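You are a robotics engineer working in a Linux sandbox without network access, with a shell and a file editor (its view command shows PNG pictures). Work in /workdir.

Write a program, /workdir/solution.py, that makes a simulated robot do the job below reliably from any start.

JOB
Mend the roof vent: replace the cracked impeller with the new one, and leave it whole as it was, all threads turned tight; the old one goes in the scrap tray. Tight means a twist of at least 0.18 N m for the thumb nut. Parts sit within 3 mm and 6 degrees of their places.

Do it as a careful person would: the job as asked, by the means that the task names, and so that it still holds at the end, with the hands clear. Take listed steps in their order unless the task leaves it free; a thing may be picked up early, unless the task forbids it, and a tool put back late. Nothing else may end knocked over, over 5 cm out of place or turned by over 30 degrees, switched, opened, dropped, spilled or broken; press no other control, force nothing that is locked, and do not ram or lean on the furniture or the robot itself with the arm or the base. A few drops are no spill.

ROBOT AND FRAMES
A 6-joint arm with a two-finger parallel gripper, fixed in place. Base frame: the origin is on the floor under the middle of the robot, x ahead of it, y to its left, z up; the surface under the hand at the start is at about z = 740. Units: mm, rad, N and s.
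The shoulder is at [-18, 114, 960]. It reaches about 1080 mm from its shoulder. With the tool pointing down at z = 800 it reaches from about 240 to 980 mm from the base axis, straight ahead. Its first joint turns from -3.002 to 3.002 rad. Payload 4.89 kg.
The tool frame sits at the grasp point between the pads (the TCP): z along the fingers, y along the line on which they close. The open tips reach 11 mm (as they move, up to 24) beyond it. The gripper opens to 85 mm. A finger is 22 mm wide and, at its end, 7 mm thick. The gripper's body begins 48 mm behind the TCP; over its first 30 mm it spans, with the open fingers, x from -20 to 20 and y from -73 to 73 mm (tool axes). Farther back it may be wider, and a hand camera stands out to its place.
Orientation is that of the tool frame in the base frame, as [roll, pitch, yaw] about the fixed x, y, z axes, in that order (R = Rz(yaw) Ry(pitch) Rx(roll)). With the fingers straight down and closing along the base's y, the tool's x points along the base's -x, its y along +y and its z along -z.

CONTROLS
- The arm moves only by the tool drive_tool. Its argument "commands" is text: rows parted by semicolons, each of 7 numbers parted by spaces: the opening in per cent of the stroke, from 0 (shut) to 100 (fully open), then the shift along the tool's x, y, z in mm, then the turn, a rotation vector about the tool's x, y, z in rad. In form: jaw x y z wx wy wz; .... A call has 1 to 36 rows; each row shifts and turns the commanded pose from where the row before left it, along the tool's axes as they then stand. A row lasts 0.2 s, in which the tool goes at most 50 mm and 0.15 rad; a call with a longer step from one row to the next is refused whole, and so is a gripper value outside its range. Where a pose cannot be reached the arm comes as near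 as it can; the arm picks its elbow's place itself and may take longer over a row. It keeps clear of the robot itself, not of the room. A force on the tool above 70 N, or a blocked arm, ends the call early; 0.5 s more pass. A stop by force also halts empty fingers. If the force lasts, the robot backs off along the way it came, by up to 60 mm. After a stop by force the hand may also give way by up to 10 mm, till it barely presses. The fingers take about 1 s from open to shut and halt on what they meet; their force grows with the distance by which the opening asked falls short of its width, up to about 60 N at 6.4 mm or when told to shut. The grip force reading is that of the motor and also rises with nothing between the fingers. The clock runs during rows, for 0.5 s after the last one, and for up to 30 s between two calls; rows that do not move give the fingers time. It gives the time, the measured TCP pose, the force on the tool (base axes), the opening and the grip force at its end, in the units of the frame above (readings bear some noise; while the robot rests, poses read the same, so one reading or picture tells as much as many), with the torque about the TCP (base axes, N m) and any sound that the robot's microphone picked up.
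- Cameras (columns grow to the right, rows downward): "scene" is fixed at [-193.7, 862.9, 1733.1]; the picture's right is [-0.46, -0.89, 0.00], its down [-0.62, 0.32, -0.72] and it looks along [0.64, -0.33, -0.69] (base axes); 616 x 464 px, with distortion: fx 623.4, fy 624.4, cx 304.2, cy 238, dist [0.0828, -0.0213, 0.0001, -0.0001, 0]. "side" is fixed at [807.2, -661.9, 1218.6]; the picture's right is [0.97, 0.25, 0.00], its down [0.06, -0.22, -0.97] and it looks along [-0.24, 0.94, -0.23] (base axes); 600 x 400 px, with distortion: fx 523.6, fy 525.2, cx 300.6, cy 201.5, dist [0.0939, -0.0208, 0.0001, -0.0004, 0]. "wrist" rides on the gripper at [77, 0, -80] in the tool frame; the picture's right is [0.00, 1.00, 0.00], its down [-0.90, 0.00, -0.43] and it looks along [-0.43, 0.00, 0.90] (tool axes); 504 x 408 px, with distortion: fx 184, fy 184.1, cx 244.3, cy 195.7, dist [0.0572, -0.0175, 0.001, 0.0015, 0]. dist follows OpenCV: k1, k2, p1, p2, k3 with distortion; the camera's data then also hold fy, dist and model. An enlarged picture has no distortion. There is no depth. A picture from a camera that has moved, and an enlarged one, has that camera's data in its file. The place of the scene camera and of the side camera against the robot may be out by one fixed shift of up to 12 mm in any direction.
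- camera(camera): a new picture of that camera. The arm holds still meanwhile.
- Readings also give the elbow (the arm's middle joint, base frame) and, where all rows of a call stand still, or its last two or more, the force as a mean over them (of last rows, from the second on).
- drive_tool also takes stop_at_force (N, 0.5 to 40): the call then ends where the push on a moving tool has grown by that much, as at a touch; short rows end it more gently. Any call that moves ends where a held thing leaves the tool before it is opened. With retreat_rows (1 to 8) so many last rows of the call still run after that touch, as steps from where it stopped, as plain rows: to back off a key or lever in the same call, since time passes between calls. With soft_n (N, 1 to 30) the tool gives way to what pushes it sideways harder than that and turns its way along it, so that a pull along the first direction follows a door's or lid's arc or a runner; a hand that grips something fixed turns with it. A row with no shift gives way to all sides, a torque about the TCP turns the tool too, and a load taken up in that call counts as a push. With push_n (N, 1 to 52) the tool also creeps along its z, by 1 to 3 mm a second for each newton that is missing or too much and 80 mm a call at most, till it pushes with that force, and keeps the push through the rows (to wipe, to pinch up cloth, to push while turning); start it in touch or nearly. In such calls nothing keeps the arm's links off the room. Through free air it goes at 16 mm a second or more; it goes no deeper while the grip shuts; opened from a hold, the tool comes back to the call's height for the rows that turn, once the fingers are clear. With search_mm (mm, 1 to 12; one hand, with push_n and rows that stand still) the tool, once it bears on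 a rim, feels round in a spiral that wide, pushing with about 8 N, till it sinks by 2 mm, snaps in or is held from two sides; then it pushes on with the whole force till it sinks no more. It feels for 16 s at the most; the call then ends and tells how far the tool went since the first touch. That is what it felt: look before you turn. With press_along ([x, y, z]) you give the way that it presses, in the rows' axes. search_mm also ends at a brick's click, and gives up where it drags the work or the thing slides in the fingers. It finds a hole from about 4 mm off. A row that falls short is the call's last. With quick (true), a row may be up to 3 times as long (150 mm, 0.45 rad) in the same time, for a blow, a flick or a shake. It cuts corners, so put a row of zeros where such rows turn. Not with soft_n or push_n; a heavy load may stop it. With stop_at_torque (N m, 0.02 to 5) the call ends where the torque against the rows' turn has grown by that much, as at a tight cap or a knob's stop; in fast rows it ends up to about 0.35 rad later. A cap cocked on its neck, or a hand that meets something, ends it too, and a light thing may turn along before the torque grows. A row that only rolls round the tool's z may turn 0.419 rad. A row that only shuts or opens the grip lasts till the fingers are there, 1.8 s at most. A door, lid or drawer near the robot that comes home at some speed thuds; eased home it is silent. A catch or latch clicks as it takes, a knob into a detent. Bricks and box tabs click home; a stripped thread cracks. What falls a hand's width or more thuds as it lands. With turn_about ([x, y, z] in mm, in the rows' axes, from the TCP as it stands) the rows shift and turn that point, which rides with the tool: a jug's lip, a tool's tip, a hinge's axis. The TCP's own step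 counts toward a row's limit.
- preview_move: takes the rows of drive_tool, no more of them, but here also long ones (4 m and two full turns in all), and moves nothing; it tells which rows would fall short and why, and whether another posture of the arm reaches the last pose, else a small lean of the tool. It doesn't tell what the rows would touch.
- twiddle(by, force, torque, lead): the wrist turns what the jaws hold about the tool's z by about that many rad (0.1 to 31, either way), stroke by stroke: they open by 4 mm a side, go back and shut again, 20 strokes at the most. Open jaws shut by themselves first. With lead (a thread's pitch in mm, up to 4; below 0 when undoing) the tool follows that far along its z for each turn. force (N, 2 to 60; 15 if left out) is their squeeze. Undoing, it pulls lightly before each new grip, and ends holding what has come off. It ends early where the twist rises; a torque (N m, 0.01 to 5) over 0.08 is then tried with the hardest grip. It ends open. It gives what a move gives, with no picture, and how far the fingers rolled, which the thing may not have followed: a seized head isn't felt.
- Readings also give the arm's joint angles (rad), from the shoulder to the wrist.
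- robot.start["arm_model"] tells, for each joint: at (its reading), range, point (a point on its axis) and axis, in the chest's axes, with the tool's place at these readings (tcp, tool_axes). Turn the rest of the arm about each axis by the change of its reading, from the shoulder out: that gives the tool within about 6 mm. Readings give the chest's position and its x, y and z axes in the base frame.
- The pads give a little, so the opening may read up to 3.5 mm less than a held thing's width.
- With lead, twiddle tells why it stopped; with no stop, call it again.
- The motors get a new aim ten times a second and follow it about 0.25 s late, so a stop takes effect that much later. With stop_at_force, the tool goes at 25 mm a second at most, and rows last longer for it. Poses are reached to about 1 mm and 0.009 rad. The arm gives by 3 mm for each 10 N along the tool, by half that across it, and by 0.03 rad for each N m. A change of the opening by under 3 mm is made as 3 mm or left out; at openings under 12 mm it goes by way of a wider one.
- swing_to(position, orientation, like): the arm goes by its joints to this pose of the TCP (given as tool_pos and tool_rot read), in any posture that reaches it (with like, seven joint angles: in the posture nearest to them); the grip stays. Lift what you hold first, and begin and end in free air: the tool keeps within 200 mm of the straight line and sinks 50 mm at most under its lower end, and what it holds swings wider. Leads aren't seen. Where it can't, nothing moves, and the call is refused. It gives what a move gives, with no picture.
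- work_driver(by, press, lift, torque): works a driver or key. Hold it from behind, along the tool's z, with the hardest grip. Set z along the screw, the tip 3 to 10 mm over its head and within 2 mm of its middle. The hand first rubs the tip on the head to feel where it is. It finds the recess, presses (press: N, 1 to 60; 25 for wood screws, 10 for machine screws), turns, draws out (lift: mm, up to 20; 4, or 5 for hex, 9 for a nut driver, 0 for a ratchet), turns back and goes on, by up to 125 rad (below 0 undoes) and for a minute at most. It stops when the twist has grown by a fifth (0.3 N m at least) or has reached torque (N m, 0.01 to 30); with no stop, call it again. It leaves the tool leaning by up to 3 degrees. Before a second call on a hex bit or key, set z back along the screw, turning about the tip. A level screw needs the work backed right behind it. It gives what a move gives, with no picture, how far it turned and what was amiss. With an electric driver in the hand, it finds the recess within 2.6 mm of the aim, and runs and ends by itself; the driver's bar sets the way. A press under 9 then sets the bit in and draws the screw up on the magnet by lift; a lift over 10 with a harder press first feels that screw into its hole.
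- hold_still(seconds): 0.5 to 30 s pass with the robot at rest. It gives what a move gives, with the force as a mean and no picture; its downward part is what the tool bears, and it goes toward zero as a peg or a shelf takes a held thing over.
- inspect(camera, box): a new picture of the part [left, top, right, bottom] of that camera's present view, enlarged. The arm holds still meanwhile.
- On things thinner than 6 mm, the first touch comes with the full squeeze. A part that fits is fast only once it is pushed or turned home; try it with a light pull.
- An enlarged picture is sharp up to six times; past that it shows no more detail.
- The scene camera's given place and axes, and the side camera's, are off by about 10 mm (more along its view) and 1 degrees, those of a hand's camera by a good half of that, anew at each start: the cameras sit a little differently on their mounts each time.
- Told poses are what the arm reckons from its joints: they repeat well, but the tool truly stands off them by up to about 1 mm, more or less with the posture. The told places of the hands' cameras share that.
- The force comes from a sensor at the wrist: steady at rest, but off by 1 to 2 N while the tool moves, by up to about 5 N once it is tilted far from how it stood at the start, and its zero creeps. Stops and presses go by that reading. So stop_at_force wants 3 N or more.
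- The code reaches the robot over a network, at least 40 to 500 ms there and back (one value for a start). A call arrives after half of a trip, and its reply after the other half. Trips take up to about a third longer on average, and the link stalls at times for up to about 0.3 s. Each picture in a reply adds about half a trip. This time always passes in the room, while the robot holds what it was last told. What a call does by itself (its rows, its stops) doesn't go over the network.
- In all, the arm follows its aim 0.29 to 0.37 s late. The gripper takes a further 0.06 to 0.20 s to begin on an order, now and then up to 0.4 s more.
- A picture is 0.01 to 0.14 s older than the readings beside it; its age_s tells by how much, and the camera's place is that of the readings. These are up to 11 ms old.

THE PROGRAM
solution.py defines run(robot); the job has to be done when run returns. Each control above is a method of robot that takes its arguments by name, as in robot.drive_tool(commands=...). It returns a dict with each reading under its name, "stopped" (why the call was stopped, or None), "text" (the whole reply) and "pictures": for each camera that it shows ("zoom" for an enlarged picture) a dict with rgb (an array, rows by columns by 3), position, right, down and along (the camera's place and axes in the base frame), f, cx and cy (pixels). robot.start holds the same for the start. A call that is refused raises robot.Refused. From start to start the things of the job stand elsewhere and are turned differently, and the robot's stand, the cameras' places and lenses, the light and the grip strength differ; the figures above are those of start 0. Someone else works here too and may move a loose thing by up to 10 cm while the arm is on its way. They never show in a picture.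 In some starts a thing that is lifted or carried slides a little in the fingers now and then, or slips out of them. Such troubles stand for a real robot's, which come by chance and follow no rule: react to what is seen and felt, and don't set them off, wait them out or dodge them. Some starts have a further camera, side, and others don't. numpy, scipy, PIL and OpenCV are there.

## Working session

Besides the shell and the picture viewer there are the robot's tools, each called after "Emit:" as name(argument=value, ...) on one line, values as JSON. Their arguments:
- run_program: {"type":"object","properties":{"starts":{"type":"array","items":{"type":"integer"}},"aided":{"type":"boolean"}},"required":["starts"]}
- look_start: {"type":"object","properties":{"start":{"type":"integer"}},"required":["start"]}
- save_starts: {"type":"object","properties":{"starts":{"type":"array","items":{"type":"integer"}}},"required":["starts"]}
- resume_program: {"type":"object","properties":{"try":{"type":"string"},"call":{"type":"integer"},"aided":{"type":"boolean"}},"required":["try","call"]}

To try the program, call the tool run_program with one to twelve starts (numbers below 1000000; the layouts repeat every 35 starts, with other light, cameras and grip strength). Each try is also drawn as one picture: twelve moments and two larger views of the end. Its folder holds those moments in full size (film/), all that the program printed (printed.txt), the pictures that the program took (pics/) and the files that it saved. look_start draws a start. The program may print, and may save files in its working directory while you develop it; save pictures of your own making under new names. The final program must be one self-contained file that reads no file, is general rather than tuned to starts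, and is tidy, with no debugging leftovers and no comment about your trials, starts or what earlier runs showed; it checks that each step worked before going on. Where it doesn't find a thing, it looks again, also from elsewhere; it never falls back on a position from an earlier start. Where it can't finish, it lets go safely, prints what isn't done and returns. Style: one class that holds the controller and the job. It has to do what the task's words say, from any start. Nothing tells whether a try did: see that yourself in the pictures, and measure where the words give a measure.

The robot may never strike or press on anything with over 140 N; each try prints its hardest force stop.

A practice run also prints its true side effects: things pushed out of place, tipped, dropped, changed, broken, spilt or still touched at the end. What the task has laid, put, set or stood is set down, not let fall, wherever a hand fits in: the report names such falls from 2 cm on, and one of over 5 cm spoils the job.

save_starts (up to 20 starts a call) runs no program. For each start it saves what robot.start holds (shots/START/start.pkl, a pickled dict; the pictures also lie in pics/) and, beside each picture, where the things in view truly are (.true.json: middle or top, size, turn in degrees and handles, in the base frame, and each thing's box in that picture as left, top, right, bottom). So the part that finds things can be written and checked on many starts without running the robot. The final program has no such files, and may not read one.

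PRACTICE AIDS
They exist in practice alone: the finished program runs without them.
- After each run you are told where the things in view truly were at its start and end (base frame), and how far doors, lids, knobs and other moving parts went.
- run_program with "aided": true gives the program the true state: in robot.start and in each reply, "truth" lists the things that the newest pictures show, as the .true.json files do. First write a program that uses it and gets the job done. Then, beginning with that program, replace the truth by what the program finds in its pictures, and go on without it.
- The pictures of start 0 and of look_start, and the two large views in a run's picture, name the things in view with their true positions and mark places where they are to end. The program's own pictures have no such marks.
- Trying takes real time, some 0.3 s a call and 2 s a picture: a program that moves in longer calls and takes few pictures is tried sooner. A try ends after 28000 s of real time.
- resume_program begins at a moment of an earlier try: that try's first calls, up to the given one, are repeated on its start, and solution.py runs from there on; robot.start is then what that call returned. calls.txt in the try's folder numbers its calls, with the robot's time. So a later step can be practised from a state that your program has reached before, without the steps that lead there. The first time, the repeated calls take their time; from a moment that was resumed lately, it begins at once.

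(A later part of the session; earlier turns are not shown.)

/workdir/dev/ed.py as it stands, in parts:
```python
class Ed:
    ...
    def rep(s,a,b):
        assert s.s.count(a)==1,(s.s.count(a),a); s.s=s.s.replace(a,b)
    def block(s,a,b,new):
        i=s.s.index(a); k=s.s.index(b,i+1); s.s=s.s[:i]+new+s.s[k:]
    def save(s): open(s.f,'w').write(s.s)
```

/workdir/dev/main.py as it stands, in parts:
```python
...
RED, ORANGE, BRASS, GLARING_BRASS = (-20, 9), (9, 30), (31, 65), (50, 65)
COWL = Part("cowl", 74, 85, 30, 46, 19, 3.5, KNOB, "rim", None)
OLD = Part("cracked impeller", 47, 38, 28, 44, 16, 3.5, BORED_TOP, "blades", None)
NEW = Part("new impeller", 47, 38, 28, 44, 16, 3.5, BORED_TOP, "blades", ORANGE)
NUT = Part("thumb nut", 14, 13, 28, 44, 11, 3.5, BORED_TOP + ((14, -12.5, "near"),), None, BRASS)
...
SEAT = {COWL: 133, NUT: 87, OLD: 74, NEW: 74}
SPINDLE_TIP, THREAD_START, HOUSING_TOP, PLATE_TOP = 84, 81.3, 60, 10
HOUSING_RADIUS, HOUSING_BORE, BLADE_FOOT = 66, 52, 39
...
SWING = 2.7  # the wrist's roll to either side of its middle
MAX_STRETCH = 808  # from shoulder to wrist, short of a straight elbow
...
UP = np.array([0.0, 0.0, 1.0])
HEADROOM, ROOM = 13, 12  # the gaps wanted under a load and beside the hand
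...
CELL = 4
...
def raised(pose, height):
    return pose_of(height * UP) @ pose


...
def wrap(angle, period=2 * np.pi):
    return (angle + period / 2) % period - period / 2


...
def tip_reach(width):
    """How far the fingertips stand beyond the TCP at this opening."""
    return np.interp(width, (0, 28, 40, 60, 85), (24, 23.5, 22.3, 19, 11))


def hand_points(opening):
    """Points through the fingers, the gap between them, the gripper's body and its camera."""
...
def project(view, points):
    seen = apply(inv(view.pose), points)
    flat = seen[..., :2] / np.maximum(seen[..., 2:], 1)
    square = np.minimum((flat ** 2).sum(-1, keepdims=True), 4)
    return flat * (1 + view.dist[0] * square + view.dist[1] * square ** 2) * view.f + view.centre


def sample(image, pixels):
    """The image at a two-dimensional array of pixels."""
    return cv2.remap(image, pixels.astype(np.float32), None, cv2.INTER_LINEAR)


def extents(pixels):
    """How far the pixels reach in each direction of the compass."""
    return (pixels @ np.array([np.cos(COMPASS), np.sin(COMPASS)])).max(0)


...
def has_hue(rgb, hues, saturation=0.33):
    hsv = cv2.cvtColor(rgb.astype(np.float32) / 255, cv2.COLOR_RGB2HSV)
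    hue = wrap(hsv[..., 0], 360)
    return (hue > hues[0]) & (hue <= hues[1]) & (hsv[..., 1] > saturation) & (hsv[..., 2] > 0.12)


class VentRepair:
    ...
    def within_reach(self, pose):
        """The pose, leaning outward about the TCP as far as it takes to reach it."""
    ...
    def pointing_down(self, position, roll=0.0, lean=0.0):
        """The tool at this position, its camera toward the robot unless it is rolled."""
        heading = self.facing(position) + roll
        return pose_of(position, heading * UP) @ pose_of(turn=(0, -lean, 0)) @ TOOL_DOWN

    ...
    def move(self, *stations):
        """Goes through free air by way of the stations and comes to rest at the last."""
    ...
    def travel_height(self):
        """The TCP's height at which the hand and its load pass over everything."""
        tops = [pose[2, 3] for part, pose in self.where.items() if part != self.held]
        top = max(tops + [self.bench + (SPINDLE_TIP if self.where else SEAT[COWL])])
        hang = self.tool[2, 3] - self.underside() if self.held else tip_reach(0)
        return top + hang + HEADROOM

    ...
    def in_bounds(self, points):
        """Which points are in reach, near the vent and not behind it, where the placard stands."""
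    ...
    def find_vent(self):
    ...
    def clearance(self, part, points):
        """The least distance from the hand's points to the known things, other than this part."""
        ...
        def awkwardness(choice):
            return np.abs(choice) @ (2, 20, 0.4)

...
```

```bash
cd /workdir/dev; cat vm.py; cat build.sh; cat off.py; cat debug.py; cat ed.py; python3 vm.py 3 032_start146 22 23
```

```text
from off import *
# usage: vm.py run cols n1 n2 ...  (re-matches with the current code)
ims=[]
for a in sys.argv[2:]:
    if '_' in a: run=a; continue
    j,v,part,d=loadm(f'/workdir/runs/{run}/m{int(a):03d}.pkl')
    fit=j.match(v,part,d['guess']); tr=d['truth']
    print(run,a,part.name,fit and (round(fit.quality,2),desc(fit.pose)),tr and (tr['centre'][:2],tr['foot_top_z'][1],tr['tilt']))
    pl=None if fit else j.placings(v,part,d['guess'])
    ims.append(draw(j,v,part,fit.pose if fit else (pl[0] if pl else None),f'{run} {a} {fit and round(fit.quality,2)}'))
cv2.imwrite('/tmp/a.png',mont(ims,int(sys.argv[1])))
cd /workdir; python3 - "$1" <<'EOP'
import sys,ast
s=open('dev/main.py').read()+open('dev/debug.py').read().replace('#OPTS',sys.argv[1]); ast.parse(s); open('solution.py','w').write(s)
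EOP
import sys,pickle,json,glob,time; sys.path.insert(0,'/workdir/dev')
import main as M; from main import *; from mont import mont
np.set_printoptions(precision=2, suppress=True, linewidth=200)
class Fake:
    Refused=KeyError
    def __init__(s,n): s.start=pickle.load(open(f'/workdir/shots/{n}/start.pkl','rb'))
def pic(f):
    d=json.load(open(f[:-4]+'.json')); d['rgb']=cv2.imread(f)[:,:,::-1]; return d
PARTS={p.name:p for p in (COWL,NUT,OLD,NEW)}
def loadm(f):
    d=pickle.load(open(f,'rb')); j=VentRepair(Fake(0)); vars(j).update(d['state']); j.held=PARTS.get(j.held)
    v=SimpleNamespace(**d['view']); v.rgb=cv2.imdecode(np.frombuffer(v.png,np.uint8),1); return j,j.with_edges(v),PARTS[d['part']],d
def draw(j,v,part,pose,txt=''):
    im=v.rgb[:,:,::-1].copy()
    if pose is not None:
        _,px,n=j.outline(v,part,pose); ok=np.isfinite(j.snap(v,px,n,1.5))
        for p,o in zip(px,ok): cv2.circle(im,tuple(np.round(p*16).astype(int)),14,(0,255,0) if o else (255,0,255),-1,cv2.LINE_AA,4)
    cv2.putText(im,txt,(4,14),0,0.45,(0,255,255),1); return im
def desc(p): return f"{p[:3,3]} tilt {np.degrees(tilt_of(p)):.1f} yaw {np.degrees(yaw_of(p)):.1f}"

# ======== DEV WRAPPER ========
import time as _time, traceback as _tb, pickle as _pk
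np.set_printoptions(precision=2, suppress=True, linewidth=200)
_LOG = open('log.txt', 'w', buffering=1)
def _log(*a): _LOG.write(' '.join(map(str, a)) + '\n')
STATIC = None; PHASE = 1; EXP = None; DROP = None; MAXDROP = 5; SALT = 1
#OPTS

class _Spy:
    def __init__(s, r): s.r = r; s.start = r.start; s.Refused = r.Refused; s.n = 0; s.truth = {}; s.t = 0; s.job = None; s.drops = 0; s.rng = np.random.default_rng([SALT] + [abs(int(10 * x)) for x in r.start['tool_pos']] + [int(r.start['pictures']['scene']['f'] * 10)] if 'pictures' in r.start and 'scene' in r.start['pictures'] else 1)
    def __getattr__(s, name):
        def call(**k):
            s.n += 1
            rep = None
            job = s.job
            if DROP and name == 'drive_tool' and job and job.held and s.drops < MAXDROP and _tb.extract_stack()[-3].name == 'move' and job.underside() > job.bench - 5:
                rows = k['commands'].split('; ')
                hit = np.nonzero(s.rng.random(len(rows)) < DROP[job.held.name])[0]
                if len(hit):
                    s.drops += 1; i = hit[0]
                    rows = rows[:i] + ['%.1f ' % ((job.held.waist + 12) / .85) + r.split(' ', 1)[1] for r in rows[i:i + 4]]
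                    s.r.drive_tool(commands='; '.join(rows)); s.n += 1
                    s.r.drive_tool(commands='0 0 0 0 0 0 0;0 0 0 0 0 0 0' if 0 else '%.1f 0 0 0 0 0 0' % ((job.held.waist + 12) / .85)); s.n += 1
                    rep = dict(s.r.camera(camera='scene')); rep.update(s.r.hold_still(seconds=1.0)); s.n += 1
                    rep.update(width=0.0, stopped='injected: the held thing left the tool')
                    tr = [t for t in s.r.camera(camera='wrist').get('truth', []) if t['name'] == _TRUE.get(job.held.name, job.held.name)]; s.n += 1
                    print('DROP', job.held.name, 'tool rel', np.round(np.array(rep['tool_pos']) - job.vent), '->', [(np.round(t['centre'] - job.vent).tolist(), t['tilt']) for t in tr])
            if rep is None: rep = getattr(s.r, name)(**k)
            for t in rep.get('truth', []) or []: s.truth[t['name']] = t
            if 'tool_pos' in rep and name not in ('camera', 'inspect'):
                s.t = rep['t']
                who = [f.name for f in _tb.extract_stack()[:-1] if f.name not in ('<module>','run','mend','follow','_wrapped')][-3:]
                extra = [l[:75] for l in rep['text'].split('\n') if l.split(':')[0] not in ('t','tool_pos','tool_rot','wrist_force','torque','width','grip_force','joint angles','elbow','chest position','chest axes',"joints allow a turn about the tool's z of",'mean force')]
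                _log(f"{s.n} t{rep['t']}", '/'.join(who), rep['tool_pos'], rep['tool_rot'], 'F', rep['wrist_force'], 'Tz', rep['torque'][2], 'w', rep['width'], *extra)
            return rep
        return call
_TRUE = {'cowl': 'vent cowl'}
_CNT = [0]
def _desc(p): return f"{p[:3,3]} tilt {np.degrees(tilt_of(p)):.1f} yaw {np.degrees(yaw_of(p)):.1f}"
class _Dev(VentRepair):
    def match(s, view, part, guess, *a, **k):
        t0 = _time.process_time(); fit = super().match(view, part, guess, *a, **k); _CNT[0] += 1
        tr = s.robot.truth.get(_TRUE.get(part.name, part.name))
        _log(f"  MATCH#{_CNT[0]} {s.robot.n} {part.name} {view.camera} held={bool(s.held)} guess {guess[:3,3]} ->", f"q {fit.quality:.2f} n {len(fit.points)} {_desc(fit.pose)}" if fit else None, f"cpu {_time.process_time()-t0:.1f}", tr and f"TRUE {tr['centre'][:2]} {tr['foot_top_z'][1]} tilt {tr['tilt']} yaw {tr['yaw']}")
        st = {k: getattr(s, k) for k in ('tool', 'width', 'bench', 'vent', 'mount', 'held', 'grip')}; st['held'] = s.held and s.held.name
        v = {k: x for k, x in vars(view).items() if k not in ('tensor', 'rgb', 'field')}; v['png'] = cv2.imencode('.png', view.rgb)[1].tobytes()
        _pk.dump(dict(state=st, view=v, part=part.name, guess=guess, pose=fit and fit.pose, q=fit and fit.quality, truth=tr), open(f'm{_CNT[0]:03d}.pkl', 'wb'))
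        return fit
    def cylinder(s, outlines, guess):
        r = super().cylinder(outlines, guess); _CNT[0] += 1; tr = s.robot.truth.get('thumb nut')
        _log(f"  CYL#{_CNT[0]} {s.robot.n} views {len(outlines)} mid {r[0] - s.vent} tilt {np.degrees(np.arccos(r[1][2])):.0f} misfit {r[2]:.2f}", tr and f"TRUE {tr['centre'] - s.vent} tilt {tr['tilt']}")
        vs = []
        for view, reach in outlines:
            v = {k: x for k, x in vars(view).items() if k not in ('tensor', 'rgb', 'field')}; v['png'] = cv2.imencode('.png', view.rgb)[1].tobytes(); vs.append((v, reach))
        _pk.dump(dict(views=vs, guess=guess, result=r, truth=tr, vent=s.vent), open(f'c{_CNT[0]:03d}.pkl', 'wb'))
        return r
    def take(s, part):
        _log('  TAKE', part.name, {SUNKEN_NUT: 'SUNK', EDGEWISE_NUT: 'EDGE', UPTURNED_NUT: 'UPTURNED'}.get(s.shape[part], ''), _desc(s.where[part])); s.story.append({EDGEWISE_NUT: 'E', UPTURNED_NUT: 'U', SUNKEN_NUT: 'S', OLD: 'o', NEW: 'w'}.get(s.shape[part], 'n')); return super().take(part)
    story = []
    def adjust(s, fits, top=None):
        k = super().adjust(fits, top); _log('  ADJUST', k, s.mount[:3, 3], np.degrees(Rotation.from_matrix(s.mount[:3, :3]).as_rotvec())); return k
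    def check_grip(s):
        g = s.grip; r = super().check_grip()
        _log('  GRIP', s.held.name, r, 'pos', s.grip[:3, 3], 'change', s.grip[:3, 3] - g[:3, 3], 'rot', np.degrees(Rotation.from_matrix(s.grip[:3, :3] @ g[:3, :3].T).as_rotvec())); return r
    def spot_tray(s, view):
        r = super().spot_tray(view); _log('  TRAY', r, s.tray is not None and _desc(s.tray), s.robot.truth.get('scrap', {}).get('top')); return r
    def bring(s, part, deliver, *a):
        _log('==== BRING', part.name, deliver.__name__, 'call', s.robot.n); return super().bring(part, deliver, *a)
_print = print
def run(robot):
    global print
    spy = _Spy(robot)
    def print(*a, **k):
        if k: return _print(*a, **k)
        _print(f'[{spy.n} t{spy.t}]', *a); _print('PRINT', *a, file=_LOG)
    spy.job = _Dev(spy)
    try: globals()[EXP](spy.job, spy) if EXP else spy.job.mend()
    except Exception as e: _log(_tb.format_exc()); _print('CRASH', repr(e)[:150], [f.name for f in _tb.extract_tb(e.__traceback__)][-3:])
def _truth(j, spy, name):
    for cam in ('wrist', 'scene'):
        tr = [t for t in spy.camera(camera=cam).get('truth', []) if t['name'] == _TRUE.get(name, name)]
        if tr: return tr[0]
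def _drop(j, spy, rmax=125):
    part = j.held
    a = spy.rng.uniform(-1, 1); d = j.vent_frame()[:3, :3] @ np.array([-np.cos(a), np.sin(a), 0])
    h = j.travel_height() - j.tool[2, 3] + j.underside() - j.bench
    far, near = (j.holding_at(j.vent + r * d + h * UP, j.easy_yaw(j.vent)) for r in (170, 0))
    inbound = spy.rng.random() < 0.5
    if not STATIC: j.travel(far if inbound else near)
    else: j.rise()
    path = j.leg(j.aim, near) + [near] * 3 if inbound else [near] + j.leg(j.aim, far) + [far] * 2
    k = spy.rng.integers(0, 4) if inbound else spy.rng.integers(1, 3)
    if STATIC:
        r = spy.rng.uniform(*STATIC); j.move(j.holding_at(j.vent + r * d + h * UP, j.easy_yaw(j.vent))); path = [j.aim] * 3; k = 0
    poses = [j.aim] + path; rows = []
    for i, (b, c) in enumerate(zip(poses, poses[1:])):
        st = inv(b) @ c; rows.append(' '.join('%.4f' % v for v in [0 if i < k else (part.waist + 14) / .85, *st[:3, 3], *Rotation.from_matrix(st[:3, :3]).as_rotvec()]))
    j.read(spy.drive_tool(commands='; '.join(rows))); j.aim = j.tool.copy(); j.opening = (part.waist + 14) / .85
    j.held = None; j.where[part] = j.landing(part, path[min(k + 1, len(path) - 1)] @ j.grip); j.fallen.add(part)
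    spy.hold_still(seconds=2.0)
    j.travel(j.pointing_down(apply(j.vent_frame(), np.array([-60, 0, 200]))))
    t = _truth(j, spy, part.name)
    rel = t and np.array(t['centre']) - j.vent
    print('DROP', part.name, round(r) if STATIC else ('in' if inbound else 'out', k), '->', t and f"r {norm(rel[:2]):.0f} z {rel[2]:.0f} tilt {t['tilt']}")
    return t
def rescue(j, spy):
    j.find_vent(); j.bring(COWL, j.park, j.parked)
    if PHASE == 2:
        j.bring(NUT, j.park, j.parked); j.bring(OLD, j.scrap, j.scrapped); j.bring(NEW, j.fit_impeller, j.secured)
    global print
    loud = print
    def quiet(*a, **k): _log('PRINT', *a); j.story.append('[' + ' '.join(map(str, a))[13:34] + ']' if 'Setback' in str(a[0]) else '')
    for n in range(MAXDROP):
        print = quiet
        for _ in range(4):
            try: j.let_go(); j.survey(); j.find(NUT); j.take(NUT); j.rise(); break
            except RuntimeError: pass
        print = loud
        t = _drop(j, spy); j.story.clear(); print = quiet
        if t and t['centre'][2] < 700: break
        try: j.bring_nut(j.park, j.parked); ok = True
        except (RuntimeError, LookupError) as e: ok = False; j.story.append(str(e)[10:])
        print = loud
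        t = _truth(j, spy, 'thumb nut')
        print('   ', ok, ''.join(j.story)[:200], t and t['tilt'])
        if not ok: break
        if not j.fitted(): j.bring(NEW, j.fit_impeller, j.secured)
    j.withdraw()
def flip(j, spy):
    j.find_vent(); j.bring(COWL, j.park, j.parked); j.bring(NUT, j.park, j.parked)
    def tr():
        t = _truth(j, spy, 'thumb nut'); return t and (np.round(t['centre'] - j.vent).tolist(), t['tilt'])
    j.take(NUT); j.stand_on_edge(); j.rise(); print('edge', tr())
    j.find(NUT); j.take(NUT); j.topple(); j.rise(); print('toppled', tr()); j.story.clear()
    j.bring(NUT, j.park, j.parked); print(''.join(j.story), tr())
def profile(j, spy):
    cam = 'side' if 'side' in j.lenses else 'scene'
    eye = j.lenses[cam].pose[:3, 3]; p = j.tool[:3, 3].copy(); p[2] = 1000
    d = p - eye; yaw = np.arctan2(d[1], d[0])
    for n, (w, turn) in enumerate(((25, 0), (38, 0), (25, np.pi / 2))):
        j.jaws(w); j.move(pose_of(p, (yaw + turn) * UP) @ TOOL_DOWN)
        v = j.zoom(cam, p + 20 * UP, 70); im = v.rgb[:, :, ::-1].copy()
        _pk.dump(dict(view={k: x for k, x in vars(v).items() if k not in ('tensor', 'field')}, tool=j.tool, width=j.width), open(f'p{n}.pkl', 'wb'))
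def drops(j, spy):
    global print
    loud = print
    def quiet(*a, **k): _log('PRINT', *a); j.story.append('[' + ' '.join(map(str, a))[13:44] + ']' if 'Setback' in str(a[0]) else '')
    j.find_vent()
    steps = [(COWL, j.park, j.parked), (NUT, j.park, j.parked), (OLD, j.scrap, j.scrapped), (NEW, j.fit_impeller, j.secured), (NUT, j.screw_on, j.secured), (COWL, j.snap_on, j.secured)]
    for n, (part, deliver, arrived) in enumerate(steps):
        j.story.clear(); left = [n in STEPS]
        def sabotage():
            global print
            if left[0]:
                left[0] = False; print = loud
                try: _drop(j, spy)
                finally: print = quiet
                raise RuntimeError('the forced drop')
            deliver()
        print = quiet
        try: j.bring_nut(sabotage, arrived) if part == NUT else j.bring(part, sabotage, arrived); ok = True
        except (RuntimeError, LookupError) as e: ok = False; j.story.append(str(e))
        print = loud
        if n in STEPS or not ok: print('   ', ok, ''.join(j.story)[:160])
        if not ok or n == max(STEPS): break
    j.withdraw()
class Ed:
    def __init__(s,f='/workdir/dev/main.py'): s.f=f; s.s=open(f).read()
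    def rep(s,a,b):
        assert s.s.count(a)==1,(s.s.count(a),a); s.s=s.s.replace(a,b)
    def block(s,a,b,new):
        i=s.s.index(a); k=s.s.index(b,i+1); s.s=s.s[:i]+new+s.s[k:]
    def save(s): open(s.f,'w').write(s.s)
032_start146 22 cracked impeller None ([570.0, 567.0], 791.0, 9)
032_start146 23 cracked impeller None ([570.0, 567.0], 791.0, 9)
```

View /tmp/a.png

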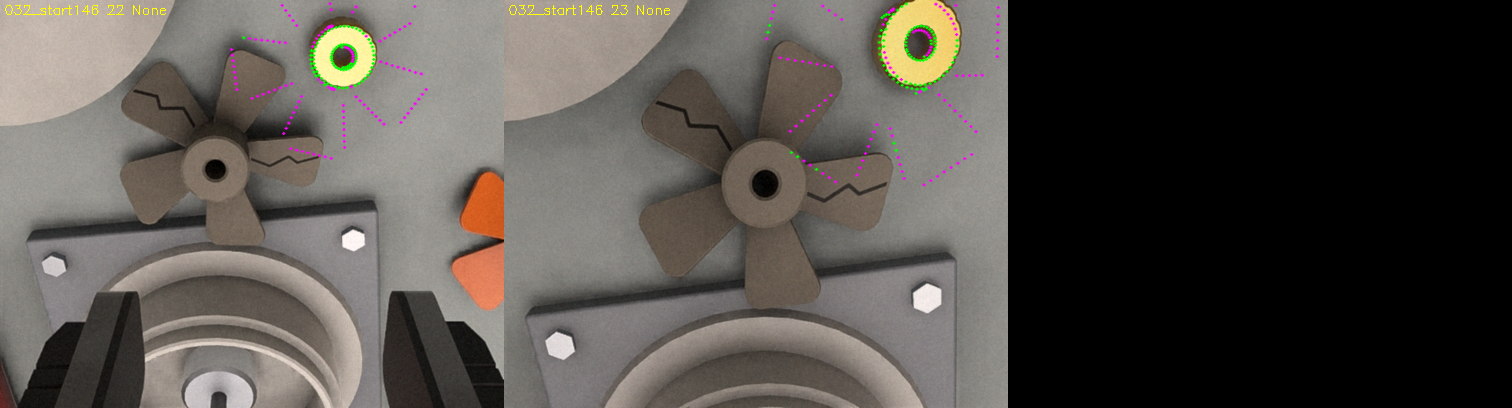

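```bash
cd /workdir/dev; cp main.py main_v4.py; python3 - <<'E'
from ed import Ed
e=Ed()
e.rep('''class VentRepair:
''','''def is_brass(rgb):
    return has_hue(rgb, BRASS, 0.5) | has_hue(rgb, GLARING_BRASS, 0.15) & (rgb.max(2) > 235)


class VentRepair:
''')
e.rep('''            return vivid <= 0.4
''','''            return max(vivid, is_brass(top).mean()) <= 0.4
''')
e.rep('''        rgb = cv2.blur(view.rgb, (3, 3))
        brass = has_hue(rgb, BRASS, 0.5) | has_hue(rgb, GLARING_BRASS, 0.15) & (rgb.max(2) > 235)
        brass = cv2.morphologyEx(brass.astype(np.uint8), cv2.MORPH_OPEN, np.ones((3, 3)))
''','''        brass = is_brass(cv2.blur(view.rgb, (3, 3))).astype(np.uint8)
        brass = cv2.morphologyEx(brass, cv2.MORPH_OPEN, np.ones((3, 3)))
''')
e.save()
E
python3 vm.py 3 032_start146 22 23; awk 'length>100 {print FILENAME": "FNR": "length}' main.py; cat ev.py | head -40
```

```text
032_start146 22 cracked impeller (np.float64(0.64), '[567.45 568.74 779.6 ] tilt 9.2 yaw 49.6') ([570.0, 567.0], 791.0, 9)
032_start146 23 cracked impeller (np.float64(0.62), '[567.06 567.69 781.19] tilt 9.1 yaw -21.9') ([570.0, 567.0], 791.0, 9)
main.py: 581: 102
main.py: 594: 101
main.py: 800: 101
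main.py: 840: 104
main.py: 961: 105
main.py: 963: 101
main.py: 980: 101
main.py: 1038: 101
main.py: 1133: 104
main.py: 1205: 101
main.py: 1207: 105
main.py: 1229: 102
main.py: 1350: 101
main.py: 1351: 101
main.py: 1352: 101
from off import *
import os
from multiprocessing import Pool
# re-match all dumps of the given runs; show errors against the truth
def one(f):
    cv2.setNumThreads(1)
    j,v,part,d=loadm(f); tr=d['truth']
    if not tr: return None
    T=np.array([*tr['centre'][:2],tr['foot_top_z'][1]])
    px=project(v,T); inside=(px>40).all() and (px<np.array(v.rgb.shape[1::-1])-40).all()
    near=norm(d['guess'][:3,3]-T)<45 and inside
    fit=j.match(v,part,d['guess'])
    return f[14:],part.name,bool(j.held),v.camera,near,j.vent is not None,fit and fit.quality,fit and fit.pose[:3,3]-T,fit and np.degrees(tilt_of(fit.pose)),tr['tilt']
if __name__=='__main__':
    fs=sorted(f for r in sys.argv[1:] for f in glob.glob(f'/workdir/runs/{r}*/m*.pkl'))
    R=[r for r in Pool(os.cpu_count()).map(one,fs) if r]
    from collections import defaultdict
    G=defaultdict(list)
    for f,n,h,cam,near,cal,q,e,t,tt in R:
        if near and q is None: print('MISS',f,n,h,cam,tt)
        elif q is not None and norm(e)>(4 if cal and near and cam=='wrist' else 45): print('BAD',f,n,h,cam,round(q,2),e,round(t,1),tt)
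        elif near and cal: G[n,h].append((q,*e,abs(t-tt)))
    for k,a in sorted(G.items()):
        a=np.array(a); print(k,len(a),'q min/med',a[:,0].min().round(2),np.median(a[:,0]).round(2),'mean',a[:,1:].mean(0),'max',abs(a[:,1:]).max(0))
    print(len(R),'negatives',sum(not r[4] for r in R))
```

View /tmp/a.png

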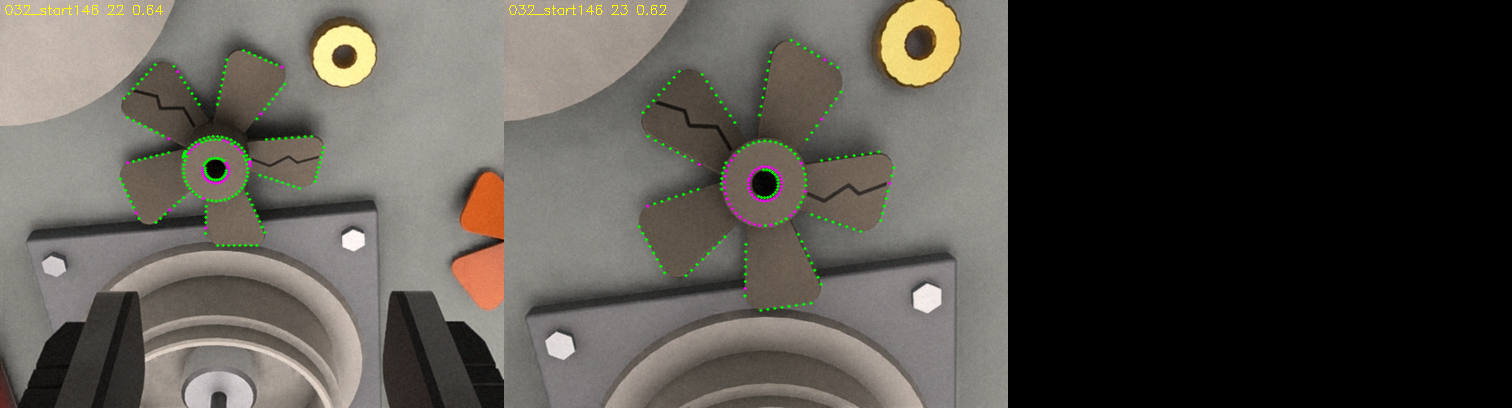

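```bash
cd /workdir/dev; ls ../runs | sed 's/_.*//' | uniq -c | tail -14; nproc; for n in 581 594 800 840 961 963 980 1038 1133 1205 1207 1229 1350; do sed -n "$((n-1)),$((n+1))p" main.py; echo --; done
```

```text
      1 019
     10 020
     10 021
      4 022
     12 023
     12 024
     12 025
      8 026
      4 027
      3 028
     10 029
      1 030
      8 031
      8 032
2
        scale = view.f[0] / norm(guess[:3, 3] - view.pose[:3, 3])
        patches = [np.argwhere((labels == label) & (brass > 0))[:, ::-1] for label in range(1, count)]
        for patch in sorted(patches, key=len, reverse=True):
--
            excess = np.concatenate([
                (extents(project(view, points)) - reach) * norm(guess - view.pose[:3, 3]) / view.f[0]
                for view, reach in outlines])
--
                rays = points - view.pose[:3, 3]
                visible &= norm(np.cross(rays, load), axis=2) > self.held.radius * norm(rays, axis=2)
            red, shown = red & has_hue(rgb, RED), shown & visible
--
        distance = norm((points - self.arm_axis)[..., :2], axis=2)
        free = (room >= part.radius + 12) & (distance > 380) & (distance < 860) & self.in_bounds(points)
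        if not free.any():
--
        rise = max(self.bench + SEAT[NUT] + HEADROOM + part.height - pose[2, 3], 45)
        hand, rolls, leans = hand_points(shape.gape), np.linspace(-2.4, 2.4, 33), np.arange(0, 0.6, 0.05)
        if not shape.rings:
--
        if not shape.rings:
            rolls = [roll for roll in wrap(yaw - facing + np.array([0, np.pi])) if abs(roll) < SWING]
            leans = np.linspace(-0.4, 0.4, 9)
--
            room = ROOM if inside else self.clearance(part, apply(tool, hand))
            merit = min(room, ROOM) + 2 * min(room - 3, 0) - 10 * max(short, 0) - awkwardness(choice)
            if merit > best_merit:
--
    def rise(self):
        self.move(self.within_reach(raised(self.aim, max(self.travel_height() - self.aim[2, 3], 0))))

--
        self.where[NUT] = pose_of((*self.vent[:2], top))
        goal = self.pointing_down(self.where[NUT][:3, 3] + (tip_reach(NUT.waist) - NUT.bite) * UP, roll)
        self.move(goal @ pose_of(turn=(roll - self.roll_of(self.aim)) * UP))
--
                low = points[points[:, 2] < self.bench + NEW.height + ROOM]
                if (sample(room.astype(np.float32), (low - grid[0, 0])[None, :, :2] / CELL).min() > 4
                        and self.clearance(NUT, points) > ROOM
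--
                        and self.clearance(NUT, points) > ROOM
                        and max(self.stretch(raised(place @ tool, 90)) for tool in tools) < MAX_STRETCH):
                    return place
--
    def stand_on_edge(self):
        """Stands the upturned nut on a free spot, takes it at a slant and swings it onto its edge."""
        slant = pose_of((-6, 0, 10), (0, 0.85, 0)) @ pose_of(tip_reach(NUT.waist) * UP) @ TOOL_DOWN
--
                 ("take the thumb nut off", partial(self.bring_nut, self.park, self.parked)),
                 ("scrap the cracked impeller", partial(self.bring, OLD, self.scrap, self.scrapped)),
                 ("fit the new impeller", partial(self.bring, NEW, self.fit_impeller, self.secured)),
--
```

```bash
cd /workdir/dev; time timeout 550 python3 ev.py 032 2>&1 | tail -40
```

```text
BAD 032_start144/m045.pkl new impeller False wrist 0.8 [-17.37   1.46 -54.15] 66.2 66
BAD 032_start144/m060.pkl new impeller False scene 0.72 [  2.23  -1.49 -52.87] 66.5 66
BAD 032_start144/m061.pkl new impeller False wrist 0.81 [-17.21   1.39 -54.35] 66.1 66
BAD 032_start144/m062.pkl new impeller False scene 0.75 [  1.63  -1.27 -52.18] 66.4 66
BAD 032_start144/m063.pkl new impeller False wrist 0.8 [-16.84   1.74 -55.33] 66.4 66
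BAD 032_start146/m022.pkl cracked impeller False wrist 0.64 [ -2.55   1.74 -11.4 ] 9.2 9
BAD 032_start146/m023.pkl cracked impeller False wrist 0.62 [-2.94  0.69 -9.81] 9.1 9
BAD 032_start146/m037.pkl cracked impeller False wrist 0.72 [ -3.33   0.54 -12.31] 9.0 9
BAD 032_start146/m038.pkl cracked impeller False wrist 0.71 [ -2.67   1.44 -11.51] 9.0 9
BAD 032_start146/m043.pkl cracked impeller False wrist 0.82 [ -1.83   1.59 -11.77] 9.7 9
BAD 032_start146/m044.pkl cracked impeller False wrist 0.7 [ -2.57   1.53 -11.63] 9.2 9
BAD 032_start146/m048.pkl cracked impeller False wrist 0.82 [ -3.1    0.74 -10.61] 9.4 9
BAD 032_start146/m049.pkl cracked impeller False wrist 0.71 [ -2.64   1.62 -11.12] 9.2 9
BAD 032_start146/m051.pkl cracked impeller False wrist 0.7 [ -2.54   1.45 -11.37] 9.1 9
BAD 032_start146/m056.pkl cracked impeller False wrist 0.72 [ -2.53   1.44 -11.55] 9.2 9
BAD 032_start146/m061.pkl cracked impeller False wrist 0.6 [ -3.05   0.73 -10.13] 9.1 9
BAD 032_start146/m076.pkl cracked impeller False wrist 0.68 [ -3.28   0.7  -12.37] 9.0 9
BAD 032_start146/m077.pkl cracked impeller False wrist 0.72 [ -2.66   1.5  -11.16] 9.0 9
BAD 032_start146/m082.pkl cracked impeller False wrist 0.85 [ -2.38   1.32 -11.53] 9.3 9
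BAD 032_start146/m083.pkl cracked impeller False wrist 0.7 [ -2.64   1.62 -11.35] 9.2 9
BAD 032_start146/m087.pkl cracked impeller False wrist 0.82 [ -3.1    0.85 -10.88] 9.4 9
BAD 032_start146/m088.pkl cracked impeller False wrist 0.69 [ -2.45   1.4  -11.27] 9.1 9
BAD 032_start146/m090.pkl cracked impeller False wrist 0.72 [ -2.44   1.34 -11.16] 9.0 9
BAD 032_start146/m095.pkl cracked impeller False wrist 0.69 [ -2.48   1.74 -10.94] 8.8 9
MISS 032_start147/m022.pkl cracked impeller False wrist 76
BAD 032_start148/m021.pkl cracked impeller False wrist 0.65 [ -3.71  -3.03 -14.24] 13.2 14
BAD 032_start148/m022.pkl cracked impeller False wrist 0.84 [ -3.89  -3.31 -14.29] 13.6 14
BAD 032_start148/m023.pkl cracked impeller True wrist 0.76 [ -3.36  -2.54 -14.59] 13.6 14
BAD 032_start148/m030.pkl new impeller False wrist 0.85 [ -0.56   0.55 -10.08] 9.6 9
BAD 032_start148/m031.pkl new impeller False wrist 0.92 [ -0.55   0.58 -10.24] 9.6 9
BAD 032_start148/m032.pkl new impeller True wrist 0.86 [ -1.03   1.4  -10.42] 9.5 9
('cowl', False) 17 q min/med 0.94 0.96 mean [ 0.25  0.12 -0.13  0.07] max [1.27 1.21 1.11 0.18]
('cowl', True) 15 q min/med 0.85 0.9 mean [ 0.41  0.18 -0.24  0.2 ] max [1.31 0.99 1.   0.53]
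('cracked impeller', False) 15 q min/med 0.72 0.79 mean [-0.37  2.15 -1.5   0.19] max [ 2.07 10.23 12.17  0.51]
('cracked impeller', True) 13 q min/med 0.66 0.71 mean [-0.44  0.99 -0.29  0.36] max [1.91 2.65 1.35 0.77]
('new impeller', False) 14 q min/med 0.75 0.88 mean [ 0.23 -0.35  0.16  0.22] max [2.31 1.7  0.95 0.68]
('new impeller', True) 6 q min/med 0.77 0.9 mean [ 0.55 -0.43 -0.19  0.41] max [2.1  1.91 0.83 0.56]
('thumb nut', False) 32 q min/med 0.88 0.92 mean [ 0.24  0.31 -0.38  0.47] max [1.27 1.45 1.42 0.79]
('thumb nut', True) 16 q min/med 0.86 0.89 mean [ 0.15  0.15 -0.05  0.57] max [1.15 1.36 0.99 0.89]
552 negatives 314
real	5m29.252s
user	10m43.798s
sys	0m2.286s
```

```bash
cd /workdir/dev; python3 - <<'E'
from ed import Ed
e=Ed()
e.rep('''        patches = [np.argwhere((labels == label) & (brass > 0))[:, ::-1] for label in range(1, count)]
''','''        patches = [np.argwhere(labels * brass == label)[:, ::-1] for label in range(1, count)]
''')
e.rep('''            excess = np.concatenate([
                (extents(project(view, points)) - reach) * norm(guess - view.pose[:3, 3]) / view.f[0]
                for view, reach in outlines])
''','''            excess = np.concatenate([(extents(project(view, points)) - reach) / view.f[0]
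                                     * norm(guess - view.pose[:3, 3]) for view, reach in outlines])
''')
e.rep('''                visible &= norm(np.cross(rays, load), axis=2) > self.held.radius * norm(rays, axis=2)
''','''                passing = norm(np.cross(rays, load), axis=2) / norm(rays, axis=2)
                visible &= passing > self.held.radius
''')
e.rep('''        free = (room >= part.radius + 12) & (distance > 380) & (distance < 860) & self.in_bounds(points)
''','''        handy = (distance > 380) & (distance < 860) & self.in_bounds(points)
        free = handy & (room >= part.radius + 12)
''')
e.rep('''        hand, rolls, leans = hand_points(shape.gape), np.linspace(-2.4, 2.4, 33), np.arange(0, 0.6, 0.05)
        if not shape.rings:
            rolls = [roll for roll in wrap(yaw - facing + np.array([0, np.pi])) if abs(roll) < SWING]
            leans = np.linspace(-0.4, 0.4, 9)
''','''        hand = hand_points(shape.gape)
        rolls, leans = np.linspace(-2.4, 2.4, 33), np.arange(0, 0.6, 0.05)
        if not shape.rings:
            rolls = wrap(yaw - facing + np.array([0, np.pi]))
            rolls, leans = rolls[abs(rolls) < SWING], np.linspace(-0.4, 0.4, 9)
''')
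e.rep('''            merit = min(room, ROOM) + 2 * min(room - 3, 0) - 10 * max(short, 0) - awkwardness(choice)
''','''            merit = (min(room, ROOM) + 2 * min(room - 3, 0) - 10 * max(short, 0)
                     - awkwardness(choice))
''')
e.rep('''        self.move(self.within_reach(raised(self.aim, max(self.travel_height() - self.aim[2, 3], 0))))
''','''        lift = max(self.travel_height() - self.aim[2, 3], 0)
        self.move(self.within_reach(raised(self.aim, lift)))
''')
e.rep('''        goal = self.pointing_down(self.where[NUT][:3, 3] + (tip_reach(NUT.waist) - NUT.bite) * UP, roll)
''','''        height = tip_reach(NUT.waist) - NUT.bite
        goal = self.pointing_down(self.where[NUT][:3, 3] + height * UP, roll)
''')
e.rep('''                if (sample(room.astype(np.float32), (low - grid[0, 0])[None, :, :2] / CELL).min() > 4
                        and self.clearance(NUT, points) > ROOM
                        and max(self.stretch(raised(place @ tool, 90)) for tool in tools) < MAX_STRETCH):
                    return place
''','''                bare = sample(room.astype(np.float32), (low - grid[0, 0])[None, :, :2] / CELL).min()
                stretch = max(self.stretch(raised(place @ tool, 90)) for tool in tools)
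                if bare > 4 and self.clearance(NUT, points) > ROOM and stretch < MAX_STRETCH:
                    return place
''')
e.rep('''        """Stands the upturned nut on a free spot, takes it at a slant and swings it onto its edge."""
''','''        """Sets the upturned nut on a free spot, takes it aslant and swings it onto its edge."""
''')
e.block('''        steps = [("take the cowl off"''','''        try:
            self.find_vent()''','''        steps = [
            ("take the cowl off", partial(self.bring, COWL, self.park, self.parked)),
            ("take the thumb nut off", partial(self.bring_nut, self.park, self.parked)),
            ("scrap the cracked impeller", partial(self.bring, OLD, self.scrap, self.scrapped)),
            ("fit the new impeller", partial(self.bring, NEW, self.fit_impeller, self.secured)),
            ("screw the thumb nut tight", partial(self.bring_nut, self.screw_on, self.secured)),
            ("snap the cowl on", partial(self.bring, COWL, self.snap_on, self.secured))]
''')
e.save()
E
awk 'length>100 {print FILENAME": "FNR": "length}' main.py; python3 -m pyflakes main.py 2>&1 | head; for n in $(grep -oP '^[A-Z_, ]+(?= =)' main.py | tr -d ' ' | tr ',' '\n'); do c=$(grep -cw $n main.py); [ $c -lt 2 ] && echo unused $n; done; for n in $(grep -oP '(?<=def )\w+' main.py); do c=$(grep -ow $n main.py | wc -l); [ $c -lt 2 ] && echo unused $n; done; sh build.sh ""
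```

```text
python3.13: No module named pyflakes
unused PLATE_TOP
unused __init__
unused run
```

```bash
cd /workdir/dev; sed -i 's/^SPINDLE_TIP, THREAD_START, HOUSING_TOP, PLATE_TOP = 84, 81.3, 60, 10$/SPINDLE_TIP, THREAD_START, HOUSING_TOP = 84, 81.3, 60/' main.py; grep -n "SPINDLE_TIP, THREAD" main.py; sh build.sh ""; python3 -c "import main"
```

```text
41:SPINDLE_TIP, THREAD_START, HOUSING_TOP = 84, 81.3, 60
1162:        self.lower_onto_vent(self.easy_yaw(self.vent), SPINDLE_TIP, THREAD_START)
```

Emit:
run_program(starts=[149,150,151,152,153,154,155,156,157,158,159,160])

```text
start 149: the program ran to its end; ended at 542 s after 292 calls; force stops 0; side effects: none; picture: runs/033_start149/film.png
truly, at the start (base frame, mm): new impeller middle [538.0, 690.0, 759.0], turned 29.0 degrees; vent cowl middle [704.0, 612.0, 831.0], turned -45.0 degrees; cracked impeller middle [705.0, 611.0, 795.0], turned -45.0 degrees; scrap top [831.0, 470.0, 744.0], turned -45.0 degrees
truly, at the end (base frame, mm): new impeller middle [705.0, 613.0, 795.0], turned 27.0 degrees; vent cowl middle [704.0, 612.0, 831.0], turned -45.0 degrees; cracked impeller middle [833.0, 467.0, 763.0], turned -56.0 degrees; scrap top [831.0, 470.0, 744.0], turned -45.0 degrees; scrap tray middle [831.0, 470.0, 755.0], turned -45.0 degrees; lock collar middle [898.0, 318.0, 748.0], turned -45.0 degrees
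[290 t538.0] The vent is mended.

start 150: the program ran to its end; ended at 603 s after 292 calls; force stops 0; side effects: none; picture: runs/033_start150/film.png
truly, at the start (base frame, mm): new impeller middle [362.0, 549.0, 759.0], turned 41.0 degrees; vent cowl middle [598.0, 647.0, 831.0], turned -45.0 degrees; cracked impeller middle [598.0, 646.0, 795.0], turned -45.0 degrees; scrap top [725.0, 506.0, 744.0], turned -45.0 degrees
truly, at the end (base frame, mm): new impeller middle [599.0, 647.0, 795.0], turned 27.0 degrees; vent cowl middle [598.0, 647.0, 831.0], turned -45.0 degrees; cracked impeller middle [727.0, 502.0, 763.0], turned -58.0 degrees; scrap top [725.0, 506.0, 744.0], turned -45.0 degrees; scrap tray middle [725.0, 506.0, 755.0], turned -45.0 degrees; lock collar middle [792.0, 354.0, 748.0], turned -45.0 degrees; leaflet middle [739.0, 866.0, 873.0], turned -40.0 degrees
[290 t598.8] The vent is mended.

start 151: the program ran to its end; ended at 620 s after 295 calls; force stops 0; side effects: none; picture: runs/033_start151/film.png
truly, at the start (base frame, mm): new impeller middle [452.0, 632.0, 759.0], turned -104.0 degrees; vent cowl middle [598.0, 506.0, 831.0], turned -45.0 degrees; cracked impeller middle [598.0, 505.0, 795.0], turned -45.0 degrees; scrap top [725.0, 364.0, 744.0], turned -45.0 degrees; lock collar middle [792.0, 212.0, 748.0], turned -45.0 degrees; scrap tray middle [725.0, 364.0, 755.0], turned -45.0 degrees
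truly, at the end (base frame, mm): new impeller middle [597.0, 504.0, 795.0], turned -117.0 degrees; vent cowl middle [598.0, 506.0, 831.0], turned -45.0 degrees; cracked impeller middle [728.0, 361.0, 763.0], turned -58.0 degrees; scrap top [725.0, 364.0, 744.0], turned -45.0 degrees; scrap tray middle [725.0, 364.0, 755.0], turned -45.0 degrees
[293 t615.4] The vent is mended.

start 152: the program ran to its end; ended at 561 s after 280 calls; force stops 0; side effects: none; picture: runs/033_start152/film.png
truly, at the start (base frame, mm): new impeller middle [500.0, 657.0, 759.0], turned 37.0 degrees; vent cowl middle [668.0, 576.0, 831.0], turned -45.0 degrees; cracked impeller middle [669.0, 575.0, 795.0], turned -45.0 degrees; scrap top [795.0, 435.0, 744.0], turned -45.0 degrees
truly, at the end (base frame, mm): new impeller middle [670.0, 577.0, 795.0], turned 27.0 degrees; vent cowl middle [668.0, 576.0, 831.0], turned -45.0 degrees; cracked impeller middle [798.0, 431.0, 763.0], turned -58.0 degrees; scrap top [795.0, 435.0, 744.0], turned -45.0 degrees; scrap tray middle [795.0, 435.0, 755.0], turned -45.0 degrees; leaflet middle [792.0, 760.0, 873.0], turned -43.0 degrees; lock collar middle [863.0, 283.0, 748.0], turned -45.0 degrees
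[121 t236.3] Setback: the thumb nut slipped out of the fingers
[278 t556.4] The vent is mended.

start 153: the program ran to its end; ended at 543 s after 283 calls; force stops 0; side effects: none; picture: runs/033_start153/film.png
truly, at the start (base frame, mm): new impeller middle [406.0, 784.0, 759.0], turned 25.0 degrees; vent cowl middle [527.0, 647.0, 831.0], turned -45.0 degrees; cracked impeller middle [528.0, 646.0, 795.0], turned -45.0 degrees; scrap top [654.0, 506.0, 744.0], turned -45.0 degrees
truly, at the end (base frame, mm): new impeller middle [528.0, 648.0, 795.0], turned 27.0 degrees; vent cowl middle [527.0, 647.0, 831.0], turned -45.0 degrees; cracked impeller middle [656.0, 502.0, 763.0], turned -59.0 degrees; scrap top [654.0, 506.0, 744.0], turned -45.0 degrees; scrap tray middle [654.0, 506.0, 755.0], turned -45.0 degrees; lock collar middle [721.0, 354.0, 748.0], turned -45.0 degrees; lock collar middle [768.0, 400.0, 748.0], turned -45.0 degrees
[281 t539.1] The vent is mended.

start 154: the program ran to its end; ended at 567 s after 289 calls; force stops 0; side effects: none; picture: runs/033_start154/film.png
truly, at the start (base frame, mm): new impeller middle [543.0, 783.0, 759.0], turned -122.0 degrees; vent cowl middle [633.0, 612.0, 831.0], turned -45.0 degrees; cracked impeller middle [634.0, 611.0, 795.0], turned -45.0 degrees; scrap top [760.0, 470.0, 744.0], turned -45.0 degrees; lock collar middle [827.0, 318.0, 748.0], turned -45.0 degrees
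truly, at the end (base frame, mm): new impeller middle [632.0, 610.0, 795.0], turned -117.0 degrees; vent cowl middle [633.0, 612.0, 831.0], turned -45.0 degrees; cracked impeller middle [762.0, 466.0, 763.0], turned -58.0 degrees; scrap top [760.0, 470.0, 744.0], turned -45.0 degrees; scrap tray middle [760.0, 470.0, 755.0], turned -45.0 degrees; lock collar middle [827.0, 318.0, 748.0], turned -45.0 degrees
[287 t563.1] The vent is mended.

start 155: the program ran to its end; ended at 695 s after 337 calls; force stops 0; side effects: none; picture: runs/033_start155/film.png
truly, at the start (base frame, mm): new impeller middle [462.0, 673.0, 759.0], turned 98.0 degrees; vent cowl middle [668.0, 647.0, 831.0], turned -45.0 degrees; cracked impeller middle [669.0, 646.0, 795.0], turned -45.0 degrees; scrap top [795.0, 506.0, 744.0], turned -45.0 degrees
truly, at the end (base frame, mm): new impeller middle [668.0, 649.0, 795.0], turned 97.0 degrees; vent cowl middle [668.0, 647.0, 831.0], turned -45.0 degrees; cracked impeller middle [798.0, 503.0, 763.0], turned -57.0 degrees; scrap top [795.0, 506.0, 744.0], turned -45.0 degrees; scrap tray middle [795.0, 506.0, 755.0], turned -45.0 degrees; lock collar middle [863.0, 354.0, 748.0], turned -45.0 degrees
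[123 t240.2] Setback: the thumb nut slipped out of the fingers
[131 t255.2] Taking the thumb nut again
[161 t333.5] Taking the thumb nut again
[335 t690.4] The vent is mended.

start 156: the program ran to its end; ended at 532 s after 289 calls; force stops 0; side effects: none; picture: runs/033_start156/film.png
truly, at the start (base frame, mm): new impeller middle [386.0, 663.0, 759.0], turned 98.0 degrees; vent cowl middle [598.0, 647.0, 831.0], turned -45.0 degrees; cracked impeller middle [598.0, 646.0, 795.0], turned -45.0 degrees; scrap top [725.0, 506.0, 744.0], turned -45.0 degrees
truly, at the end (base frame, mm): new impeller middle [597.0, 648.0, 795.0], turned 99.0 degrees; vent cowl middle [598.0, 647.0, 831.0], turned -45.0 degrees; cracked impeller middle [726.0, 502.0, 763.0], turned -58.0 degrees; scrap top [725.0, 506.0, 744.0], turned -45.0 degrees; scrap tray middle [725.0, 506.0, 755.0], turned -45.0 degrees; lock collar middle [792.0, 354.0, 748.0], turned -45.0 degrees
[287 t528.4] The vent is mended.

start 157: the program ran to its end; ended at 527 s after 290 calls; force stops 0; side effects: none; picture: runs/033_start157/film.png
truly, at the start (base frame, mm): new impeller middle [286.0, 524.0, 759.0], turned 40.0 degrees; vent cowl middle [527.0, 576.0, 831.0], turned -45.0 degrees; cracked impeller middle [528.0, 575.0, 795.0], turned -45.0 degrees; scrap top [654.0, 435.0, 744.0], turned -45.0 degrees
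truly, at the end (base frame, mm): new impeller middle [528.0, 577.0, 795.0], turned 27.0 degrees; vent cowl middle [527.0, 576.0, 831.0], turned -45.0 degrees; cracked impeller middle [655.0, 431.0, 763.0], turned -60.0 degrees; scrap top [654.0, 435.0, 744.0], turned -45.0 degrees; scrap tray middle [654.0, 435.0, 755.0], turned -45.0 degrees; lock collar middle [721.0, 283.0, 748.0], turned -45.0 degrees; leaflet middle [695.0, 759.0, 873.0], turned -52.0 degrees
[288 t522.8] The vent is mended.

start 158: the program ran to its end; ended at 564 s after 299 calls; force stops 0; side effects: none; picture: runs/033_start158/film.png
truly, at the start (base frame, mm): new impeller middle [503.0, 812.0, 759.0], turned 122.0 degrees; vent cowl middle [598.0, 647.0, 831.0], turned -45.0 degrees; cracked impeller middle [598.0, 646.0, 795.0], turned -45.0 degrees; scrap top [725.0, 506.0, 744.0], turned -45.0 degrees
truly, at the end (base frame, mm): new impeller middle [597.0, 648.0, 795.0], turned 100.0 degrees; vent cowl middle [598.0, 647.0, 831.0], turned -45.0 degrees; cracked impeller middle [727.0, 502.0, 763.0], turned -58.0 degrees; scrap top [725.0, 506.0, 744.0], turned -45.0 degrees; scrap tray middle [725.0, 506.0, 755.0], turned -45.0 degrees; lock collar middle [792.0, 354.0, 748.0], turned -45.0 degrees
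[297 t559.8] The vent is mended.

start 159: the program ran to its end; ended at 757 s after 389 calls; force stops 0; side effects: none; picture: runs/033_start159/film.png
truly, at the start (base frame, mm): new impeller middle [431.0, 769.0, 759.0], turned -136.0 degrees; vent cowl middle [527.0, 576.0, 831.0], turned -45.0 degrees; cracked impeller middle [528.0, 575.0, 795.0], turned -45.0 degrees; scrap top [654.0, 435.0, 744.0], turned -45.0 degrees
truly, at the end (base frame, mm): new impeller middle [526.0, 575.0, 795.0], turned -119.0 degrees; vent cowl middle [527.0, 576.0, 831.0], turned -45.0 degrees; cracked impeller middle [656.0, 431.0, 763.0], turned -59.0 degrees; scrap top [654.0, 435.0, 744.0], turned -45.0 degrees; scrap tray middle [654.0, 435.0, 755.0], turned -45.0 degrees; leaflet middle [756.0, 678.0, 873.0], turned -52.0 degrees; lock collar middle [721.0, 283.0, 748.0], turned -45.0 degrees
[271 t520.8] Setback: the thumb nut did not take its thread
[286 t548.9] Taking the thumb nut again
[387 t752.6] The vent is mended.

start 160: the program ran to its end; ended at 626 s after 311 calls; force stops 0; side effects: none; picture: runs/033_start160/film.png
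truly, at the start (base frame, mm): new impeller middle [436.0, 768.0, 759.0], turned -18.0 degrees; vent cowl middle [598.0, 647.0, 831.0], turned -45.0 degrees; cracked impeller middle [598.0, 646.0, 795.0], turned -45.0 degrees; scrap top [725.0, 506.0, 744.0], turned -45.0 degrees
truly, at the end (base frame, mm): new impeller middle [599.0, 646.0, 795.0], turned -47.0 degrees; vent cowl middle [598.0, 647.0, 831.0], turned -39.0 degrees; cracked impeller middle [726.0, 501.0, 763.0], turned -58.0 degrees; scrap top [725.0, 506.0, 744.0], turned -45.0 degrees; scrap tray middle [725.0, 506.0, 755.0], turned -45.0 degrees; lock collar middle [792.0, 354.0, 748.0], turned -45.0 degrees
[35 t68.3] Setback: the cowl slipped out of the fingers
[43 t79.2] Taking the cowl again
[50 t94.6] Setback: the cowl slipped out of the fingers
[140 t271.6] Setback: the thumb nut slipped out of the fingers
[309 t621.6] The vent is mended.
```

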